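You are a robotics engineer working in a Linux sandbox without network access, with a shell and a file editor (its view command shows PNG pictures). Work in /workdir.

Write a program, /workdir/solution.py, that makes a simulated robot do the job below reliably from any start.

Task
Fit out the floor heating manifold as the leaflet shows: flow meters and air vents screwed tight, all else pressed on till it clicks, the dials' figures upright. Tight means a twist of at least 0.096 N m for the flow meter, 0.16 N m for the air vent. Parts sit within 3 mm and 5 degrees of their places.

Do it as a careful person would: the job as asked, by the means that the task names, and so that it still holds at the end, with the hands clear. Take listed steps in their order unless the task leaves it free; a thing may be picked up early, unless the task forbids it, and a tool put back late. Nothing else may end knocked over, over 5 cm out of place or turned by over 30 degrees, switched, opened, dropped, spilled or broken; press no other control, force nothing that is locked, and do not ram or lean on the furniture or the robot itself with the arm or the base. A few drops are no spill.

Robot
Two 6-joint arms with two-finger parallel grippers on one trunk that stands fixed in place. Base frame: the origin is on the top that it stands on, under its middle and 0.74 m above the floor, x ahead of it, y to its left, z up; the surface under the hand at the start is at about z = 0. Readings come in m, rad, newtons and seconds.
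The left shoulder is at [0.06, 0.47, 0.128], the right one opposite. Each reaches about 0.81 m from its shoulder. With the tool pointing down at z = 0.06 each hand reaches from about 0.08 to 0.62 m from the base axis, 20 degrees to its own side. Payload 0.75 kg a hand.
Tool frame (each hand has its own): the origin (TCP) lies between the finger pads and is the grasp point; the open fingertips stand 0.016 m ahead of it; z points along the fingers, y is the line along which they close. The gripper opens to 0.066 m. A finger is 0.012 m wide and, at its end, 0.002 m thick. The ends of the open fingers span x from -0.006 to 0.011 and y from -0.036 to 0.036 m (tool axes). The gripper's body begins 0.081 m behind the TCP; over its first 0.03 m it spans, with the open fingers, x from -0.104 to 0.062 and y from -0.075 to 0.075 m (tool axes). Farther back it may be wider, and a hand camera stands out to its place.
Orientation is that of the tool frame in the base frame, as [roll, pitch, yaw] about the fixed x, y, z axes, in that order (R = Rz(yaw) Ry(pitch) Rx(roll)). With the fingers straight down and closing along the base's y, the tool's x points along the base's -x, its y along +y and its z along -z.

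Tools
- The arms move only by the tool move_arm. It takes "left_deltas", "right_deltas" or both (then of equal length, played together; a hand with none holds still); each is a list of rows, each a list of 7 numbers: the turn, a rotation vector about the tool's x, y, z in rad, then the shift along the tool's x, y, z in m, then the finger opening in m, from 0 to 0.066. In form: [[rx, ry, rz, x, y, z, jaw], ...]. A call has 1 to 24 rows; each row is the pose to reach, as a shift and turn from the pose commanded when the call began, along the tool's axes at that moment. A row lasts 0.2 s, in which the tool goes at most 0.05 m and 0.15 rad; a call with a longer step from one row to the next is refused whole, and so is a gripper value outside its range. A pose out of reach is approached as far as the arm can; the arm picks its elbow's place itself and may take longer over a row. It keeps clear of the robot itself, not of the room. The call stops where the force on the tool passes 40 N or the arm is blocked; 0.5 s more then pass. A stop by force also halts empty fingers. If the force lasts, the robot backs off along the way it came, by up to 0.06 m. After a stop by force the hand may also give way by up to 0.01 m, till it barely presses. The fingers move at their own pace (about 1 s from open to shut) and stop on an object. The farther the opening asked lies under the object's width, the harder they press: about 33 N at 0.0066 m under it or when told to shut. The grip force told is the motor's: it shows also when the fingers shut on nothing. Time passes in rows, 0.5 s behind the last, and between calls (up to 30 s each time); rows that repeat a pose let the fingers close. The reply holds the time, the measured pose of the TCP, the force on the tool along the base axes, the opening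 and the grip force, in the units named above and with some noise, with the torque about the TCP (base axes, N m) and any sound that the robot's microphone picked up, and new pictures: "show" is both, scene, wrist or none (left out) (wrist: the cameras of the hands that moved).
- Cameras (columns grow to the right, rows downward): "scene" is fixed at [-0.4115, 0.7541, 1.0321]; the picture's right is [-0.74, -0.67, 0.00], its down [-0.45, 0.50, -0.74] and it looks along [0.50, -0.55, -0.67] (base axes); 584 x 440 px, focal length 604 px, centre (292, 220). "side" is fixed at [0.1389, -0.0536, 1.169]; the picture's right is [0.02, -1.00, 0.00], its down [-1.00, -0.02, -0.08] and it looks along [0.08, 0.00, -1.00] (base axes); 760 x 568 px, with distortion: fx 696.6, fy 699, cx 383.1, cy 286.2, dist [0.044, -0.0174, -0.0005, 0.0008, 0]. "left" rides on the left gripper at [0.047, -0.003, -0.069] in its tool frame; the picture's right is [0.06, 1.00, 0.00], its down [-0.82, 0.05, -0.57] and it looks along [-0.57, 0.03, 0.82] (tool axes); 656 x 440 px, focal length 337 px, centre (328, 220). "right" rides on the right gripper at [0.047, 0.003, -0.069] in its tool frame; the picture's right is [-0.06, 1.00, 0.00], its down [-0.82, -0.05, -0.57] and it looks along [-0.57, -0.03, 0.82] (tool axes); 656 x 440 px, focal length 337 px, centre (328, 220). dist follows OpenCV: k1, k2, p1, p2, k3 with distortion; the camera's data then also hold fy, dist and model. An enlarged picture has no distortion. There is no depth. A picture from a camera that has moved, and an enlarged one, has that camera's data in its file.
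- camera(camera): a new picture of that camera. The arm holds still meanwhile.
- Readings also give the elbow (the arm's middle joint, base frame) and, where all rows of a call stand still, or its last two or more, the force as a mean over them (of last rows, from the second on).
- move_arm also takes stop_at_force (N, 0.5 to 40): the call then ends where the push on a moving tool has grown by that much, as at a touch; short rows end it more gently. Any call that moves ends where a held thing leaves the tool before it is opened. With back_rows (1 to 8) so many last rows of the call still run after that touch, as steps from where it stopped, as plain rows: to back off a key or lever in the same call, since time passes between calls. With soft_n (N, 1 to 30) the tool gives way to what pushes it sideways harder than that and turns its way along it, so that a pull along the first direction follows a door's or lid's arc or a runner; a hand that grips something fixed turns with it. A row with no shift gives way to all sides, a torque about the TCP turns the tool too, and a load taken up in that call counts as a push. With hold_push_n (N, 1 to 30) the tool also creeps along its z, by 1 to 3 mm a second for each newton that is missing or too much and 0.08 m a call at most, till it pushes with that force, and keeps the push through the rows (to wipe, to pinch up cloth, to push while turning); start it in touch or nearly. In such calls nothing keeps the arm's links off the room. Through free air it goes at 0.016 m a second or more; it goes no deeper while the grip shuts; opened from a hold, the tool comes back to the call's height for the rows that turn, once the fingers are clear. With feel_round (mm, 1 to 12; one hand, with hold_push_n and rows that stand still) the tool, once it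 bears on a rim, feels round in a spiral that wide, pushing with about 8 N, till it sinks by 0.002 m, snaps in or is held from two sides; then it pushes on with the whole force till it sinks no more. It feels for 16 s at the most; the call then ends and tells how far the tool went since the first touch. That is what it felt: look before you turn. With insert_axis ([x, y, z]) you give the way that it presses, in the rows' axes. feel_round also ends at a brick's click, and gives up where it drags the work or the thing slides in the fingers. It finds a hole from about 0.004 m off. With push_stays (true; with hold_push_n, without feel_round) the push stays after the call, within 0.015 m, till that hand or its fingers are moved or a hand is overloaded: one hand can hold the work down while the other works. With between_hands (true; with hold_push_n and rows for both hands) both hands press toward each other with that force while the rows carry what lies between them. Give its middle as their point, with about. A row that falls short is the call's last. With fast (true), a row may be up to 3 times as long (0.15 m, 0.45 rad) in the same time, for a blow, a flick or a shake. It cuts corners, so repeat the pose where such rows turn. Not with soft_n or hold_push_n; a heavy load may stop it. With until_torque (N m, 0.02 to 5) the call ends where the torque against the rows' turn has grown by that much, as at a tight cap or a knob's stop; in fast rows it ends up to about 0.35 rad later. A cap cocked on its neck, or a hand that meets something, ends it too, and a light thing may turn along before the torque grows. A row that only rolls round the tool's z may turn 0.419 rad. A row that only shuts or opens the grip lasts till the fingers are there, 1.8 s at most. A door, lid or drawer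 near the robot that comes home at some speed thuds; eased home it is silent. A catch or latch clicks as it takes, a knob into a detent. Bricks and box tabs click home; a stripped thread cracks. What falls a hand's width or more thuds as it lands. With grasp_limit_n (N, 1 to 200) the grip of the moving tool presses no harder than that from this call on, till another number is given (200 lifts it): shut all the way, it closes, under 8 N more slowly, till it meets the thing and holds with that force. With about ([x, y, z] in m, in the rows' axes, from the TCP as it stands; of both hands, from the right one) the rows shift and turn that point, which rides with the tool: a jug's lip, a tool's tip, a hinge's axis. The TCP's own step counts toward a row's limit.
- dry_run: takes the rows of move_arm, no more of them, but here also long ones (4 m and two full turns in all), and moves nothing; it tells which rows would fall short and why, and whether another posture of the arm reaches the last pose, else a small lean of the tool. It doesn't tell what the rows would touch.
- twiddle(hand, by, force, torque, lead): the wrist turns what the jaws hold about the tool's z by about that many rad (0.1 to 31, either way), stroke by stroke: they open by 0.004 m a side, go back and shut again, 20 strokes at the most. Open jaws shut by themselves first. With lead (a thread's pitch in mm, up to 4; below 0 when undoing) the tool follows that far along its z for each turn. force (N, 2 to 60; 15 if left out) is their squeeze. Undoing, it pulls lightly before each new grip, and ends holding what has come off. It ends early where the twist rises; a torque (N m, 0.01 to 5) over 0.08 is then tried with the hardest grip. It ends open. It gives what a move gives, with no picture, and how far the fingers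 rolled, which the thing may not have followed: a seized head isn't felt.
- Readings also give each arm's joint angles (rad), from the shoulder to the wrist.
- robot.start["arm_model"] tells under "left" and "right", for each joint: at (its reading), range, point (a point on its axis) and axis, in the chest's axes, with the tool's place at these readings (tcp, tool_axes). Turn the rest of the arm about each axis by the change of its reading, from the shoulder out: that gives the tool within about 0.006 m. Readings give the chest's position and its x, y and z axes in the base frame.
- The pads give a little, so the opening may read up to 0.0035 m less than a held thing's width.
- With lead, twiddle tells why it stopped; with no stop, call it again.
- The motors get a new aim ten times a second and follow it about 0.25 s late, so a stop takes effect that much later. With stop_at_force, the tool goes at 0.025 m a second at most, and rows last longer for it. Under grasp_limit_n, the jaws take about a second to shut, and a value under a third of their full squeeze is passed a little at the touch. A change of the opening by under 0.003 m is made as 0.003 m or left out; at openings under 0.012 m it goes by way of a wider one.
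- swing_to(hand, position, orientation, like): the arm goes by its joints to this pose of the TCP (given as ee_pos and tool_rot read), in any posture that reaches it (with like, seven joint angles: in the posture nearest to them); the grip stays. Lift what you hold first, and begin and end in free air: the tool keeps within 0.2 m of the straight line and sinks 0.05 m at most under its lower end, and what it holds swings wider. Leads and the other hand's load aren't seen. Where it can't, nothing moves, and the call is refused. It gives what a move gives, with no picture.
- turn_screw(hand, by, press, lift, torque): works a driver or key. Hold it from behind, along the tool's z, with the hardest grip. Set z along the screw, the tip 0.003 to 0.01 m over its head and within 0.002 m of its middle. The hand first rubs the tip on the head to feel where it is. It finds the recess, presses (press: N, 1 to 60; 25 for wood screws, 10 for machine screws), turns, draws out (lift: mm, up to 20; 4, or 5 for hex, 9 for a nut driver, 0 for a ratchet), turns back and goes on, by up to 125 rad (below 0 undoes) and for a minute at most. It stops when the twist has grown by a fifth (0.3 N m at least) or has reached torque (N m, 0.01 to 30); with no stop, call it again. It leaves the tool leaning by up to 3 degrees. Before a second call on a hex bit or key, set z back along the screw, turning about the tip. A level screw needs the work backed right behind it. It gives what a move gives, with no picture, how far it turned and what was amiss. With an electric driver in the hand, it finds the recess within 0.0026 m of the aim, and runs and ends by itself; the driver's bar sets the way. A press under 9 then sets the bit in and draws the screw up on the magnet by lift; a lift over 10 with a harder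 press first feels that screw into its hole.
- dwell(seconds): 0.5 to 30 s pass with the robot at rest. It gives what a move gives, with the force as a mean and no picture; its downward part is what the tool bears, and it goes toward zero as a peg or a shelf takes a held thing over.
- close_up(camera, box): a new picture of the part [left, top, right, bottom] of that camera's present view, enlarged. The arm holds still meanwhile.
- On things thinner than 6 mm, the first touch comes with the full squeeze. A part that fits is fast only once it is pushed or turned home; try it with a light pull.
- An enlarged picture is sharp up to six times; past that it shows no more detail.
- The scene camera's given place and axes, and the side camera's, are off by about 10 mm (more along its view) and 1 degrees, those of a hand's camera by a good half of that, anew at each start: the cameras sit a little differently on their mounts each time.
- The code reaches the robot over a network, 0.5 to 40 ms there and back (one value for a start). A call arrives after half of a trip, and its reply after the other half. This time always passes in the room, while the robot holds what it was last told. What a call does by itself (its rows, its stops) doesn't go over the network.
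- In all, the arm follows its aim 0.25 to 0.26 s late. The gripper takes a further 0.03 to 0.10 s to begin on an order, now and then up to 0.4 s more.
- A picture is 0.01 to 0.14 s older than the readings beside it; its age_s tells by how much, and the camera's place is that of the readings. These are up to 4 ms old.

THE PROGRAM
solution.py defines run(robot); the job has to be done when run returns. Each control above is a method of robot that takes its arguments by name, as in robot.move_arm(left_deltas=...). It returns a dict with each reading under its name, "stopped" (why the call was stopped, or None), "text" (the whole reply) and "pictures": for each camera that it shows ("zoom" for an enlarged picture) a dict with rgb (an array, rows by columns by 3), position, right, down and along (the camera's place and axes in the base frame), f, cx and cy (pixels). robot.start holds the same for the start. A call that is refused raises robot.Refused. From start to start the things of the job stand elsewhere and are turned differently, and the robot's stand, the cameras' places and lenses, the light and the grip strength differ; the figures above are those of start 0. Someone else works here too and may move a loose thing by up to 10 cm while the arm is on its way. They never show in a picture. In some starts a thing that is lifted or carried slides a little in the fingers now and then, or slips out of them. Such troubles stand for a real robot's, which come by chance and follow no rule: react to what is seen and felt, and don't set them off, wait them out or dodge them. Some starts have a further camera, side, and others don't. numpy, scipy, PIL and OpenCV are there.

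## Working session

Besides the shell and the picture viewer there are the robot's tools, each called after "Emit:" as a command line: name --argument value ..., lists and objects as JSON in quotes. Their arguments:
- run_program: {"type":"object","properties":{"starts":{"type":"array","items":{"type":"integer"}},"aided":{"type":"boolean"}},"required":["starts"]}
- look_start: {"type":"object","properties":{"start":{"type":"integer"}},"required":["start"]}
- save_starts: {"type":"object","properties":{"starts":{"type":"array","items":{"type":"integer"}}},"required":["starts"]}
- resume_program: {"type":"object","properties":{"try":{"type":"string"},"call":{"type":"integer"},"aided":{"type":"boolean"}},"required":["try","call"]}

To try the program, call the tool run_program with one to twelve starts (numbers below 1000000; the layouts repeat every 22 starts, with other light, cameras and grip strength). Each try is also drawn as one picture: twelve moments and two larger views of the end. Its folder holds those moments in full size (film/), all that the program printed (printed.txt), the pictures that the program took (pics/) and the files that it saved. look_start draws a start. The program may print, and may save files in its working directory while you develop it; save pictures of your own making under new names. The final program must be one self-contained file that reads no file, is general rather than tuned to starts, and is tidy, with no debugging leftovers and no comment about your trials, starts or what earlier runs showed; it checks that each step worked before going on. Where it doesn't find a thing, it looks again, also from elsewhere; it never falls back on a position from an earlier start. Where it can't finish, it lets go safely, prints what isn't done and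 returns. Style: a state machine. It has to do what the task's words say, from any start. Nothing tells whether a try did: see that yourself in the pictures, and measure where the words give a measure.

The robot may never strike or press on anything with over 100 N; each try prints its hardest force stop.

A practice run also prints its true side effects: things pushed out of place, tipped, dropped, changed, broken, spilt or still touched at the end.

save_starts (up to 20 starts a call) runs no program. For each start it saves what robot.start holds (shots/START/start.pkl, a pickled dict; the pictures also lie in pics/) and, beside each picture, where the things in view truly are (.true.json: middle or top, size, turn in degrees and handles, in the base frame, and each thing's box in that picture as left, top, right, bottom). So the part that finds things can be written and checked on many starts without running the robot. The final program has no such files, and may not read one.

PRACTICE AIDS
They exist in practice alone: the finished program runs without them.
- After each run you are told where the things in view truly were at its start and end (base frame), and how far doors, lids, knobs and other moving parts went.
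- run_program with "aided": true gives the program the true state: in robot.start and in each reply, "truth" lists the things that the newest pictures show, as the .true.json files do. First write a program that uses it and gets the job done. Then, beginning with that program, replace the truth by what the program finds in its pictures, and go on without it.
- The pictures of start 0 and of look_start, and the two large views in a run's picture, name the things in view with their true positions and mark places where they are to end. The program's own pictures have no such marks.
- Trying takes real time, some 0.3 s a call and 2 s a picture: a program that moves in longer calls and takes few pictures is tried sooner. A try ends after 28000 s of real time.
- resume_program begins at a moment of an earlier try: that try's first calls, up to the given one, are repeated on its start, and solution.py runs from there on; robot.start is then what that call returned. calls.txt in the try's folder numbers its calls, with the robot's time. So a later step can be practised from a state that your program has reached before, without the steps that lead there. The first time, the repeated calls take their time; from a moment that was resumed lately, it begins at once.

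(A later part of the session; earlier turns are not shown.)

```bash
cd /workdir && ls && wc -l src/*.py && cat runs/015_start0/dev.txt | head -150 && ls runs/015_start0
```

```text
__pycache__
ba0.py
cal.pkl
cal2.pkl
cam.py
colours.pkl
dev.py
g.json
geo0.py
h_survey.py
harness.py
kin.py
leaflets.pkl
lib.py
mk.py
mont.py
mounts.pkl
pics
plot.py
runs
shots
solution.py
src
start0
t1.py
t10.py
t11.py
t12.py
t13.py
t14.py
t15.py
t16.py
t17.py
t18.py
t19.py
t2.py
t20.py
t21.py
t22.py
t23.py
t24.py
t25.py
t26.py
t27.py
t28.py
t29.py
t3.py
t4.py
t5.py
t6.py
t7.py
t8.py
t9.py
truth1.pkl
v
views.pkl
x.py
zooms.pkl
  102 src/a_base.py
  227 src/b_shapes.py
   89 src/c_bench.py
   84 src/c_parts.py
  165 src/d_view.py
  165 src/d_xfind.py
  176 src/e_hand.py
  177 src/f_plan.py
  151 src/g_arm.py
  230 src/h_room.py
  143 src/i_choose.py
  346 src/j_job.py
 2055 total
0 #0 LOCATE 
5 #5     look r free
7 #7     look r free
10 #9     look r free
12 #11     look r 0.69 579 [  0.8   0.3   1.3 -68.9  33.9   0.8]
14 #13     look r 0.84 1024 [ 0.1 -0.2  0.  -0.9 -0.8  1.3]
16 #15     look r 0.90 728 [ 0.   0.   0.  -0.4 -0.3  0.6]
21 #18     look l 0.92 742 [ -3.3  -2.   -0.6  -2.7 -14.8   5.7]
23 #20     look l 0.81 520 [ 0.2  0.1 -0.1 -1.3 -0.1 -1.3]
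26 #22     look l 0.87 387 [-0.  -0.  -0.1 -0.3  0.1 -0.6]
26 #22     scan missing [4, 2, 2, 2, 3, 1, 1] interest 1125 + ['valve actuator [  50. -313.   26.] tilt 0 d8.5', 'adapter ring [ -28. -394.    5.] tilt 2 d9.7', 'locking collar [ 168. -178.    7.] tilt 0 d9.6', 'locking collar [  37. -244.    7.] tilt 1 d7.5', 'adapter ring [ 209. -245.    5.] tilt 1 d11.4'] - []
26 #22     scan missing [4, 2, 2, 2, 3, 1, 1] interest 1069 + [] - []
26 #22     scan missing [4, 1, 2, 2, 3, 0, 1] interest 1031 + ['air vent [ 32. 218.  14.] tilt 90 d10.3', 'red dial [-200.  287.   15.] tilt 1 d15.5'] - []
26 #22     scan missing [2, 1, 1, 2, 2, 0, 1] interest 1644 + ['air vent [ 32. 213.  15.] tilt 89 d6.0', 'valve actuator [-177.  -78.   26.] tilt 0 d7.9', 'flow meter [-62. 209.  10.] tilt 95 d7.1', 'flow meter [-138.   52.    8.] tilt 95 d5.9', 'locking collar [-150. -180.    6.] tilt 0 d11.3'] - ['air vent [ 32. 218.  14.] tilt 90 d10.3']
26 #22     scan missing [2, 1, 1, 1, 2, 0, 1] interest 1602 + ['adapter ring [-105. -289.    6.] tilt 0 d20.6'] - []
26 #22     scan missing [0, 1, 1, 1, 2, 0, 0] interest 1474 + ['blue dial [218. 356.  15.] tilt 1 d8.8', 'flow meter [132. 102.  10.] tilt 96 d5.7', 'flow meter [126. 164.   8.] tilt 95 d5.7'] - []
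26 #22 SURVEY 
43 #24     look l 1.00 272 [ 0.2 -0.   0.1 -0.4  1.1  0.2]
43 #24     scan missing [0, 0, 1, 1, 2, 0, 0] interest 1272 + ['air vent [-12. 425.  13.] tilt 90 d7.3'] - []
43 #24 SURVEY 
47 #26     look l 0.90 340 [-0.1 -0.1  0.  -0.1 -0.2  0. ]
47 #26     scan missing [0, 0, 1, 1, 2, 0, 0] interest 1155 + [] - []
47 #26 SURVEY 
52 #28     look l 0.95 383 [ 0.1 -0.  -0.   0.1  0.4 -0.3]
52 #28     scan missing [0, 0, 1, 1, 2, 0, 0] interest 1101 + [] - []
52 #28 SURVEY 
55 #30     look l 0.90 319 [ 0.1  0.  -0.  -0.2  0.7 -0.3]
55 #30     scan missing [0, 0, 1, 1, 2, 0, 0] interest 1037 + [] - []
55 #30 SURVEY 
60 #32     look l 0.91 354 [-0.1 -0.1 -0.1  0.2 -0.6  0.2]
60 #32     scan missing [0, 0, 1, 1, 2, 0, 0] interest 986 + [] - []
60 #32 SURVEY 
64 #34     look l 0.85 829 [-0.2  0.  -0.1  0.1 -0.5  0.4]
64 #34     scan missing [0, 0, 1, 1, 2, 0, 0] interest 940 + [] - []
64 #34 SURVEY 
72 #36     look l 0.95 351 [ 0.1 -0.1  0.   0.1  0.3  0. ]
72 #36     scan missing [0, 0, 1, 1, 2, 0, 0] interest 930 + [] - []
72 #36 SURVEY 
76 #38     look l 1.00 189 [ 0.1  0.   0.  -0.3  0.5 -0.1]
76 #38     scan missing [0, 0, 1, 1, 2, 0, 0] interest 890 + [] - []
76 #38 SURVEY 
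82 #40     look l 0.81 656 [-0.   0.  -0.1 -0.  -0.2  0.3]
82 #40     scan missing [0, 0, 1, 1, 2, 0, 0] interest 854 + [] - []
82 #40 SURVEY 
86 #42     look l 0.85 634 [ 0.  0.  0.  0. -0. -0.]
86 #42     scan missing [0, 0, 1, 1, 2, 0, 0] interest 827 + [] - []
86 #42 SURVEY 
91 #44     look l 0.92 270 [ 0.   0.1 -0.  -0.2  0.2 -0. ]
91 #44     scan missing [0, 0, 1, 1, 2, 0, 0] interest 809 + ['air vent [ 32. 212.  15.] tilt 90 d6.0'] - ['air vent [ 31. 213.  13.] tilt 88 d5.5']
91 #44 SURVEY 
96 #46     look l 0.87 775 [-0.2  0.1 -0.  -0.5 -0.5  0.2]
96 #46     scan missing [0, 0, 1, 1, 2, 0, 0] interest 800 + [] - []
96 #46 SURVEY 
102 #49     look r free
102 #49     scan missing [0, 0, 1, 1, 1, 0, 0] interest 609 + ['valve actuator [ 248. -357.   24.] tilt 0 d5.3'] - []
102 #49 SURVEY 
108 #52     look l 0.90 305 [ 0.   0.   0.1 -0.   0.2 -0.2]
108 #52     scan missing [0, 0, 1, 1, 1, 0, 0] interest 594 + [] - []
108 #52 SURVEY 
114 #55     look r 0.79 530 [-0.   0.1  0.  -0.1 -0.1  0.1]
114 #55     scan missing [0, 0, 1, 1, 1, 0, 0] interest 534 + [] - []
114 #55 SURVEY 
114 #55 {'troute': 0, 'tfollow': 0, 'tlook': 4, 'tscan': 45, 'tnext_vantage': 3} cpu 54
calls.txt
dev.txt
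film
film.png
j0000.pk
j0022.pk
j0024.pk
j0026.pk
j0028.pk
j0030.pk
j0032.pk
j0034.pk
j0036.pk
j0038.pk
j0040.pk
j0042.pk
j0044.pk
j0046.pk
j0049.pk
j0052.pk
j0055.pk
o0022_scan.jpg
o0024_scan.jpg
o0026_scan.jpg
o0028_scan.jpg
o0030_scan.jpg
o0032_scan.jpg
o0034_scan.jpg
o0036_scan.jpg
o0038_scan.jpg
o0040_scan.jpg
o0042_scan.jpg
o0044_scan.jpg
o0046_scan.jpg
o0049_scan.jpg
o0052_scan.jpg
o0055_scan.jpg
pics
printed.txt
solution.py
start.pk
v0005.pk
v0007.pk
v0009.pk
v0011.pk
v0013.pk
v0015.pk
v0018.pk
v0020.pk
v0022.pk
v0024.pk
v0026.pk
v0028.pk
v0030.pk
v0032.pk
v0034.pk
v0036.pk
v0038.pk
v0040.pk
v0042.pk
v0044.pk
v0046.pk
v0049.pk
v0052.pk
v0055.pk
world.pk
```

```bash
cd /workdir && cat src/a_base.py src/b_shapes.py src/c_bench.py src/c_parts.py
```

```text
import dataclasses
import enum
import functools
import itertools
import math
from dataclasses import dataclass

import cv2
import numpy as np
from scipy.spatial.transform import Rotation

cv2.setNumThreads(1)

MM = 0.001
DEG = np.pi / 180
X, Y, Z = np.eye(3)


# ---------------------------------------------------------------- geometry

def norm(v):
    return np.linalg.norm(v, axis=-1)


def unit(v):
    return v / np.maximum(norm(v), 1e-12)[..., None]


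def turn(vector):
    return cv2.Rodrigues(np.asarray(vector, float))[0]


def about_y(angle):
    c, s = math.cos(angle), math.sin(angle)
    return np.array([[c, 0, s], [0, 1, 0], [-s, 0, c]])


def about_z(angle):
    c, s = math.cos(angle), math.sin(angle)
    return np.array([[c, -s, 0], [s, c, 0], [0, 0, 1]])


def turn_vector(matrix):
    return Rotation.from_matrix(matrix).as_rotvec()


def angle_between(a, b):
    return np.arccos(np.clip(unit(a) @ unit(b), -1, 1))


def turn_onto(a, b):
    """The shortest turn that takes direction a to direction b."""
    axis = np.cross(a, b)
    if norm(axis) < 1e-9:
        axis = np.cross(a, X if abs(a[0]) < 0.9 else Y)
    return turn(unit(axis) * angle_between(a, b))


def heading(angle):
    return np.array([np.cos(angle), np.sin(angle), 0.0])


def wrap(angle):
    return (angle + np.pi) % (2 * np.pi) - np.pi


class Pose:
    """A rigid transform. pose @ pose chains two, pose(points) maps points."""

    def __init__(self, p=(0, 0, 0), R=None):
        self.p = np.array(p, float)
        self.R = np.eye(3) if R is None else R

    def __matmul__(self, other):
        return Pose(self(other.p), self.R @ other.R)

    def __call__(self, points):
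        return np.asarray(points) @ self.R.T + self.p

    @property
    def inv(self):
        return Pose(-self.p @ self.R, self.R.T)

    @property
    def axis(self):
        return self.R[:, 2]

    def shifted(self, shift):
        return Pose(self.p + shift, self.R)

    def turned(self, vector, pivot):
        R = turn(vector)
        return Pose(pivot + R @ (self.p - pivot), R @ self.R)

    def twisted(self, twist, pivot):
        return self.turned(twist[:3], pivot).shifted(twist[3:])

    def twist_to(self, other):
        return np.r_[turn_vector(other.R @ self.R.T), other.p - self.p]

    def toward(self, other, share):
        return self.twisted(self.twist_to(other) * share, self.p)


# ---------------------------------------------------------------- shapes and their edges

# For each material, a mix of red, green and blue that rises where the material ends.
# An edge between two materials is read in the mix of the one listed first.
MIXES = {
    "dark": (1.0, 0.0, -0.6),
    "red": (-0.2, 1.0, 0.0),
    "blue": (1.0, 0.0, -0.3),
    "brass": (-0.22, 0.0, 1.0),
    "white": (0.5, 0.0, -1.0),
    "wood": (-0.8, 0.0, 0.8),
    "bright": (-0.5, -0.5, 0.0),
}
MATERIALS = list(MIXES)
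MIX = np.array(list(MIXES.values()), np.float32)
DOT_SPACING = 3 * MM


@dataclass
class Edges:
    """Points on edges, each with its direction, the way out of its material and that material."""
    point: np.ndarray
    along: np.ndarray
    out: np.ndarray
    material: np.ndarray

    def __len__(self):
        return len(self.point)

    def __getitem__(self, keep):
        return Edges(self.point[keep], self.along[keep], self.out[keep], self.material[keep])

    def placed(self, pose):
        return Edges(pose(self.point), self.along @ pose.R.T, self.out @ pose.R.T, self.material)

    @staticmethod
    def of(point, along, out, material):
        point, along, out = np.broadcast_arrays(point, along, out)
        return Edges(point, along, out, np.full(len(point), MATERIALS.index(material)))

    @staticmethod
    def join(pieces):
        if not pieces:
            return Edges.of(np.zeros((0, 3)), X, Y, "dark")
        return Edges(*(np.concatenate([getattr(piece, name) for piece in pieces])
                       for name in ("point", "along", "out", "material")))


class Lathe:
    """A turned shape round the z axis.

    The profile runs up the outside and down the inside. Each of its rows is
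    radius and height in mm, and the material from there to the next row. A fourth
    entry names the mix in which to read an outline at that row, if not its material's.
    """

    def __init__(self, *profile, step=1.5 * MM):
        self.r, self.z = np.array([row[:2] for row in profile], float).T * MM
        self.skin = [row[2] for row in profile[:-1]]
        self.outline = [row[3] if len(row) > 3 else None for row in profile]
        self.run = unit(np.c_[np.diff(self.r), np.diff(self.z)])
        self.normal = np.c_[self.run[:, 1], -self.run[:, 0]]
        self.radius, self.bottom, self.top = self.r.max(), self.z.min(), self.z.max()
        self.middle, self.step = (self.bottom + self.top) / 2 * Z, step
        self.closed = profile[0][:2] == profile[-1][:2]
        self.hull = np.array([r * heading(k * np.pi / 6) + z * Z for k in range(12) for r, z in zip(self.r, self.z)])

    def dots(self):
        """Points spread evenly over the surface, their normals and their materials."""
        lengths = np.hypot(np.diff(self.r), np.diff(self.z))
        dots = []
        for band, length in enumerate(lengths):
            count = int(np.pi * (self.r[band] + self.r[band + 1]) * length / DOT_SPACING ** 2)
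            for k in range(count):
                radial, run = heading(2.4 * k), (0.1 + 0.8 * (k + 0.5) / count) * length * self.run[band]
                dots.append(((self.r[band] + run[0]) * radial + (self.z[band] + run[1]) * Z,
                             self.normal[band, 0] * radial + self.normal[band, 1] * Z, MATERIALS.index(self.skin[band])))
        return [np.array(column) for column in zip(*dots)]

    def seen_dots(self, pose, eye, every=1):
        """The dots that an eye sees, their materials and how squarely each of them faces it."""
        (points, normals, materials), eye = (column[::every] for column in self.dots), pose.inv(eye)
        facing = (unit(eye - points) * normals).sum(1)
        keep = facing > 0.25
        keep[keep] = ~self.covers(points[keep], eye)
        return pose(points[keep]), materials[keep], facing[keep]

    def covers(self, points, eye):
        """Whether the shape lies between each point and the eye."""
        ray = unit(eye - points)[:, None, :]
        start = points[:, None, :]
        r0, z0, dr, dz = self.r[:-1], self.z[:-1], np.diff(self.r), np.diff(self.z) + 1e-6
        slope = dr / dz
        level, rise = r0 + slope * (start[..., 2] - z0), slope * ray[..., 2]
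        a = (ray[..., :2] ** 2).sum(-1) - rise ** 2 + 1e-12
        b = (ray[..., :2] * start[..., :2]).sum(-1) - level * rise
        square = b * b - a * ((start[..., :2] ** 2).sum(-1) - level ** 2)
        root = np.sqrt(np.maximum(square, 0))
        hit = np.zeros(a.shape, bool)
        for reach in ((root - b) / a, (-root - b) / a):
            share = (start[..., 2] + reach * ray[..., 2] - z0) / dz
            hit |= (square > 0) & (reach > 0.6 * MM) & (share >= 0) & (share <= 1)
        return hit.any(1)

    def rim(self, before, after, eye, step):
        """The edge between two bands of the profile, where it is an outline or a change of material."""
        r, z = self.r[after], self.z[after]
        angles = np.linspace(0, 2 * np.pi, max(10, int(2 * np.pi * r / step)), endpoint=False)
        radial = np.c_[np.cos(angles), np.sin(angles), 0 * angles]
        point, along = r * radial + z * Z, np.cross(Z, radial)
        bands = (before, after)
        normals = [self.normal[k, 0] * radial + self.normal[k, 1] * Z for k in bands]
        facing = [((eye - point) * n).sum(1) > 0 for n in normals]
        skins = [self.skin[k] for k in bands]
        found = []
        if self.normal[before] @ self.run[after] < 0:
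            for k in (0, 1):
                if skins[k]:
                    outline = Edges.of(point, along, normals[0] + normals[1], self.outline[after] or skins[k])
                    found.append(outline[facing[k] & ~facing[1 - k]])
        if skins[0] != skins[1]:
            k = min((0, 1), key=lambda i: MATERIALS.index(skins[i]) if skins[i] else len(MATERIALS))
            out = (self.run[bands[k], 0] * radial + self.run[bands[k], 1] * Z) * (1 - 2 * k)
            found.append(Edges.of(point, along, out, skins[k])[facing[0] & facing[1]])
        return found

    def flanks(self, band, eye, step):
        """The two lines along which the eye's rays graze a band of the profile."""
        nr, nz = self.normal[band]
        length = np.hypot(np.diff(self.r)[band], np.diff(self.z)[band])
        if nr < 0.05 or length < 1.5 * MM or not self.skin[band]:
            return []
        cosine = (nr * self.r[band] + nz * (self.z[band] - eye[2])) / (nr * norm(eye[:2]) + 1e-9)
        if abs(cosine) >= 1:
            return []
        count = int(np.ceil(length / step))
        distance = ((np.arange(count) + 0.5) / count * length)[:, None]
        found = []
        for side in (-1, 1):
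            radial = heading(np.arctan2(eye[1], eye[0]) + side * np.arccos(cosine))
            along = self.run[band, 0] * radial + self.run[band, 1] * Z
            start = self.r[band] * radial + self.z[band] * Z
            found.append(Edges.of(start + distance * along, along, nr * radial + nz * Z, self.skin[band]))
        return found

    def edges(self, pose, eye, step=None):
        """The edges that an eye sees of the shape at this pose."""
        eye, step = pose.inv(eye), step or self.step
        found = []
        for band in range(len(self.skin)):
            if band or self.closed:
                found += self.rim(band - 1, band, eye, step)
            found += self.flanks(band, eye, step)
        found = Edges.join(found)
        lifted = found.point + 0.1 * MM * unit(found.out)
        return found[~self.covers(lifted, eye)].placed(pose)


def box(x0, x1, y0, y1, z0, z1):
    """A solid from sizes in mm: the pose of its middle, its half sizes, and whether it is round."""
    low, high = np.array([x0, y0, z0]) * MM, np.array([x1, y1, z1]) * MM
    return Pose((low + high) / 2), (high - low) / 2, False


def post(x, y, radius, z0, z1):
    return *box(x - radius, x + radius, y - radius, y + radius, z0, z1)[:2], True


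def placed(solids, pose):
    return [(pose @ middle, half, is_round) for middle, half, is_round in solids]


class Solids:
    """Boxes and cylinders, to test lines of sight and clearances against."""

    def __init__(self, solids):
        self.middle = np.array([solid[0].p for solid in solids])[:, None]
        self.axes = np.array([solid[0].R for solid in solids])
        self.half = np.array([solid[1] for solid in solids])[:, None]
        self.round = np.array([solid[2] for solid in solids])[:, None]

    def hulls(self):
        """For each solid, points whose convex hull it is."""
        corners = np.array([(x, y, z) for x in (-1, 1) for y in (-1, 1) for z in (-1, 1)])
        rims = np.array([heading(k * np.pi / 6) + z * Z for k in range(12) for z in (-1, 1)])
        return [(rims if is_round else corners) * half @ axes.T + middle
                for middle, axes, half, is_round in zip(self.middle, self.axes, self.half, self.round)]

    def covers(self, points, eye):
        """Whether a solid lies between each point and the eye."""
        ray = unit(eye - points)
        start, ray = (points + 1.5 * MM * ray - self.middle) @ self.axes, ray @ self.axes + 1e-9
        near, far = (-self.half - start) / ray, (self.half - start) / ray
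        enter, leave = np.minimum(near, far).max(2), np.maximum(near, far).min(2)
        a, b = (ray[..., :2] ** 2).sum(2), (ray[..., :2] * start[..., :2]).sum(2)
        square = b * b - a * ((start[..., :2] ** 2).sum(2) - (self.half[..., 0] - 0.4 * MM) ** 2)
        root = np.sqrt(np.maximum(square, 0))
        enter = np.where(self.round, np.maximum(enter, (-root - b) / a), enter)
        leave = np.where(self.round, np.minimum(leave, (root - b) / a), leave)
        return ((leave > np.maximum(enter, 0)) & (enter < norm(eye - points))).any(0)

    def gaps(self, points, chosen=slice(None)):
        x, y, z = np.abs((points - self.middle[chosen]) @ self.axes[chosen]).transpose(2, 0, 1)
        half, is_round = self.half[chosen], self.round[chosen]
        x, y = np.where(is_round, np.sqrt(x * x + y * y), x), np.where(is_round, 0, y)
        x, y, z = x - half[..., 0], y - half[..., 1], z - half[..., 2]
        outside = np.sqrt(np.maximum(x, 0) ** 2 + np.maximum(y, 0) ** 2 + np.maximum(z, 0) ** 2)
        return outside + np.minimum(np.maximum(np.maximum(x, y), z), 0)

    def clearance(self, points, radii, enough):
        """The least gap between these balls and the solids, or enough if it is more than that."""
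        middle = points.mean(0)
        near = self.gaps(middle[None])[:, 0] < (norm(points - middle) + radii).max() + enough
        return (self.gaps(points, near) - radii).min(initial=enough)


def rectangle_edges(centre, u, v, material, step):
    """The border of the rectangle with this centre and these half sides."""
    pieces = []
    for along, out in ((u, v), (u, -v), (v, u), (v, -u)):
        count = max(2, int(2 * norm(along) / step))
        share = (np.arange(count)[:, None] + 0.5) / count * 2 - 1
        pieces.append(Edges.of(centre + out + share * along, unit(along), unit(out), material))
    return Edges.join(pieces)


# ---------------------------------------------------------------- the manifold and its block
# In mm from the middle of the manifold's board at table height, x ahead and y to the left.

BOARD_TOP, BOARD_HALF = 17.4, (95, 195)
BLOCK_TOP, BLOCK_X, BLOCK_Y = 22.4, (-105, 155), (237.6, 354)
BLOCK_HOLES = [(-80 + 70 * i, y, radius) for y, radii in ((260, (8.5,) * 4), (332, (7.5, 7.5, 4.5, 4.5)))
               for i, radius in enumerate(radii)]
CIRCUITS_Y, POCKET_Y, VENT_Y = (75, 25, -25, -75), 138, -135
FLOW_X, RETURN_X = 50, -50
BARS = ((FLOW_X, 85.4, "red"), (RETURN_X, 70.4, "blue"))  # x, height of the middle, colour
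PORT_TOP, VALVE_SHOULDER, VALVE_TOP = 112.4, 98, 108.4
POCKET_RISE, VENT_RISE = 35.8, 27  # over the middle of their bar


def socket(radius, bottom, top, bore, footed=False):
    foot = [(radius + 1, bottom, None)] * footed
    return Lathe(*foot, (radius, bottom, "brass"), (radius, top - 1, "brass"), (radius - 1, top, "brass"),
                 (bore + 1, top, "brass", "bright"), (bore, top - 1, "dark", "bright"), (bore, top - 9, None),
                 step=2.5 * MM)


def bench_shapes():
    port = socket(17, 101.6, PORT_TOP, 8.3, footed=True)
    valve = Lathe((20, 86.1, None), (18.7, 86.1, "brass"), (18.7, VALVE_SHOULDER, "brass"),
                  (14.8, VALVE_SHOULDER, "brass"), (14.8, VALVE_TOP - 1.2, "brass"), (13.6, VALVE_TOP, "brass"),
                  (0, VALVE_TOP, None), step=2.5 * MM)
    shapes = [(shape, Pose([x * MM, y * MM, 0]))
              for y in CIRCUITS_Y for shape, x in ((port, FLOW_X), (valve, RETURN_X))]
    for x, level, colour in BARS:
        cap = Lathe((15.2, 171, colour), (15.2, 181.3, colour), (0, 181.3, None), step=2.5 * MM)
        shapes += [(socket(8.6, level + 18, level + POCKET_RISE, 4.4), Pose([x * MM, POCKET_Y * MM, 0])),
                   (socket(13.2, level + 17, level + VENT_RISE, 7.3), Pose([x * MM, VENT_Y * MM, 0])),
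                   (cap, Pose([x * MM, 0, level * MM], turn(-X * np.pi / 2)))]
    for x, y, radius in BLOCK_HOLES:
        hole = Lathe((radius + 1, BLOCK_TOP, "wood"), (radius, BLOCK_TOP, "dark", "bright"),
                     (radius, BLOCK_TOP - 5, None), step=2.5 * MM)
        shapes.append((hole, Pose([x * MM, y * MM, 0])))
    return shapes


def bench_solids():
    boxes = [(-BOARD_HALF[0], BOARD_HALF[0], -BOARD_HALF[1], BOARD_HALF[1], -20, BOARD_TOP),
             (*BLOCK_X, *BLOCK_Y, -20, BLOCK_TOP),
             *((-84, 84, y - 10, y + 10, 0, BOARD_TOP + 2) for y in (-100, 100))]
    posts = [post for y in CIRCUITS_Y for post in ((FLOW_X, y, 17, 101, PORT_TOP - 1),
                                                   (RETURN_X, y, 18.7, 86, VALVE_SHOULDER),
                                                   (RETURN_X, y, 14.8, VALVE_SHOULDER, VALVE_TOP - 1))]
    for x, level, _ in BARS:
        boxes += [(x - 15.5, x + 15.5, -112, 112, level - 16, level + 15.5),
                  (x - 17, x + 17, 112, 169, level - 18, level + 17),
                  (x - 12, x + 12, 169, 180.5, level - 12, level + 12),
                  (x - 16, x + 16, -161, -112, level - 17, level + 16),
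                  (x - 11, x + 11, -86, 86, level - 40, level - 16)]
        boxes += [(x - 12, x + 12, y - 8, y + 8, 0, level - 16) for y in (-100, 100)]
        posts += [(x, POCKET_Y, 8.6, level, level + POCKET_RISE - 1), (x, VENT_Y, 13.2, level, level + VENT_RISE - 1)]
    return [box(*sizes) for sizes in boxes] + [post(*sizes) for sizes in posts]


BENCH_SHAPES, BENCH_SOLIDS = bench_shapes(), bench_solids()
BENCH = Solids(BENCH_SOLIDS)


def bench_edges(eye):
    """The edges of manifold, board and block that face an eye."""
    pieces = [shape.edges(place, eye) for shape, place in BENCH_SHAPES]
    pieces.append(rectangle_edges(BOARD_TOP * MM * Z, BOARD_HALF[0] * MM * X, BOARD_HALF[1] * MM * Y, "bright", 8 * MM))
    block = rectangle_edges(np.array([np.mean(BLOCK_X), np.mean(BLOCK_Y), BLOCK_TOP]) * MM,
                            np.ptp(BLOCK_X) / 2 * MM * X, np.ptp(BLOCK_Y) / 2 * MM * Y, "wood", 8 * MM)
    pieces.append(block[((eye - block.point) * block.out).sum(1) < 0])
    for x, level, colour in BARS:
        if eye[0] < (x - 36) * MM:
            label = np.array([x - 16.3, 0, level]) * MM
            pieces.append(rectangle_edges(label, 25 * MM * Y, 6.2 * MM * Z, colour, 3 * MM))
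    return Edges.join(pieces)


# The leaflet is an A3 sheet that leans back. Its frame has its origin under the middle of its lower edge.
LEAFLET_HALF = np.array([210, 148.5]) * MM
LEAFLET_SHEET = Pose(R=turn(30 * DEG * Y)) @ Pose(LEAFLET_HALF[1] * Z)
LEAFLET_SOLIDS = placed([box(-4, 10, -215, 215, -152, 153)], LEAFLET_SHEET) + [box(30, 150, -215, 215, 0, 50)]
LEAFLET_BORDER = rectangle_edges(np.zeros(3), LEAFLET_HALF[0] * Y, LEAFLET_HALF[1] * Z, "bright", 16 * MM).placed(LEAFLET_SHEET)

# In the robot's frame: the wall, the mast and the feet of the arms.
ROOM_SOLIDS = [box(755, 900, -1500, 1500, 0, 1000), post(0, 0, 50, 0, 70),
               *placed([post(0, 0, 32, 0, 900)], Pose(0.06 * Z, turn(-30 * DEG * Y))),
               *(solid for y in (-470, 470) for solid in (post(60, y, 105, 0, 22), post(60, y, 62, 0, 180),
                                                          box(-160, 0, y - 60, y + 60, 0, 110)))]


# ---------------------------------------------------------------- the loose parts

@dataclass(eq=False)
class Kind:
    name: str
    shape: Lathe
    rests: tuple        # the tilts of its axis at which it can lie on a top, in degrees
    count: int
    body: tuple         # cylinders that hold it: radius, bottom and top in mm
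    width: float        # where it is gripped
    grips: list         # poses of the tool in the part's frame, the best first
    two_way: bool = False  # whether it is the same upside down

    def at_rest(self, middle, tilt, bearing, level):
        """The pose in which the part lies on a top at this level, with its middle over this point."""
        shape = self.shape
        pose = Pose(R=about_z(bearing) @ about_y(tilt * DEG))
        lowest = (shape.z * np.cos(tilt * DEG) - shape.r * np.sin(tilt * DEG)).min()
        return pose.shifted(np.r_[(middle - pose(shape.middle))[:2], level - lowest])


@dataclass(eq=False)
class Part:
    kind: Kind
    pose: Pose
    doubt: float = 0.0  # how far off the pose may be
    read: bool = False  # for a dial: whether the pose's x is known to be the top of its figures

    @property
    def middle(self):
        return self.pose(self.kind.shape.middle)

    @property
    def solids(self):
        return placed([post(0, 0, *sizes) for sizes in self.kind.body], self.pose)


DOWN = np.diag([-1.0, 1.0, -1.0])


def grips(*rows):
    """Each row gives a height on the part's axis (mm), the tool's lean to either side about its
    closing line (degrees), and how far beyond the TCP that point lies between the fingers (mm)."""
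    return [Pose(height * MM * Z, DOWN @ about_y(side * lean * DEG)) @ Pose([-2 * MM, 0, -depth * MM])
            for height, lean, depth in rows for side in ((1, -1) if lean % 180 else (1,))]


def dial(colour):
    shape = Lathe((0, 0, "brass"), (4, 0, "brass"), (4, 16, colour), (20, 16, colour), (20, 30, colour),
                  (17.5, 30, "white"), (0, 30, None))
    return Kind(f"{colour} dial", shape, (0, 45, 90, 180), 1, ((4, 0, 16), (20, 16, 30)), 40 * MM,
                grips((23, 0, 5), (23, 15, 5), (23, 30, 5), (23, 45, 5), (23, 65, 5), (24, 135, 15), (24, 180, 12)))


METER = Kind("flow meter",
             Lathe((0, 0, "brass"), (7.9, 0, "brass"), (7.9, 9, "dark"), (12, 9, "dark"), (12, 21, "dark"),
                   (8.8, 26.5, "white"), (8.5, 26.5, "white"), (8.5, 59, "white"), (6, 62, "white"), (0, 62, None)),
             (95.5, 0), 4, ((8, 0, 9), (12, 9, 24), (8.5, 24, 62)), 17 * MM,
             grips((39, 60, 11), (39, 72, 10.5), (39, 50, 11.5), (39, 85, 9.5), (40, 40, 12), (39, 110, 10.5),
                   (42, 0, 5), (42, 25, 6)))
VENT = Kind("air vent",
            Lathe((0, 0, "brass"), (6.9, 0, "brass"), (6.9, 9, "brass"), (11, 9, "brass"), (15, 18, "brass"),
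                  (15.3, 50, "brass"), (12, 53, "brass"), (4.5, 53, "dark"), (4.5, 63, "dark"), (0, 63, None)),
            (89.5, 0), 2, ((7, 0, 9), (15.3, 11, 53), (4.5, 53, 63)), 30.5 * MM,
            grips((34, 60, 7), (34, 72, 7), (34, 50, 7), (34, 85, 7), (35, 40, 7), (34, 60, 11), (34, 75, 11),
                  (34, 110, 9), (35, 0, 5), (35, 25, 6)))
COLLAR = Kind("locking collar",
              Lathe((12.7, 0, "red"), (16.2, 0, "red"), (16.2, 16, "red"), (12.7, 16, "red"), (12.7, 0, None)),
              (0, 90), 4, ((16.5, 0, 16),), 33 * MM,
              grips((2, 0, 16), (4, 15, 16), (5.8, 30, 16), (7, 42, 16), (8, 60, 10), (8, 90, 8)), two_way=True)
RING = Kind("adapter ring",
            Lathe((15.4, 0, "dark"), (17.9, 0, "dark"), (17.9, 12, "dark"), (15.4, 12, "dark"), (15.4, 0, None)),
            (0, 90), 4, ((18, 0, 12),), 36 * MM,
            grips((1.5, 0, 16), (3.5, 15, 16), (5.3, 30, 16), (6, 50, 11), (6, 90, 8)), two_way=True)
ACTUATOR = Kind("valve actuator",
                Lathe((0, 9, "white"), (18, 9, "white"), (18, 0, "white"), (22.1, 0, "white"), (22.1, 11, "dark"),
                      (22.1, 13, "white"), (22.1, 42, "white"), (17, 48, "white"), (10, 48, "blue"), (10, 50.5, "blue"),
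                      (9, 51.5, "blue"), (0, 51.5, None)),
                (0, 90, 180), 4, ((22, 0, 46), (12, 46, 52)), 44 * MM,
                grips((30, 0, 6), (30, 15, 6), (30, 30, 6), (30, 45, 6), (28, 62, 4), (26, 135, 6)))
DIALS = RED_DIAL, BLUE_DIAL = dial("red"), dial("blue")
KINDS = (METER, VENT, COLLAR, RING, ACTUATOR, RED_DIAL, BLUE_DIAL)
```

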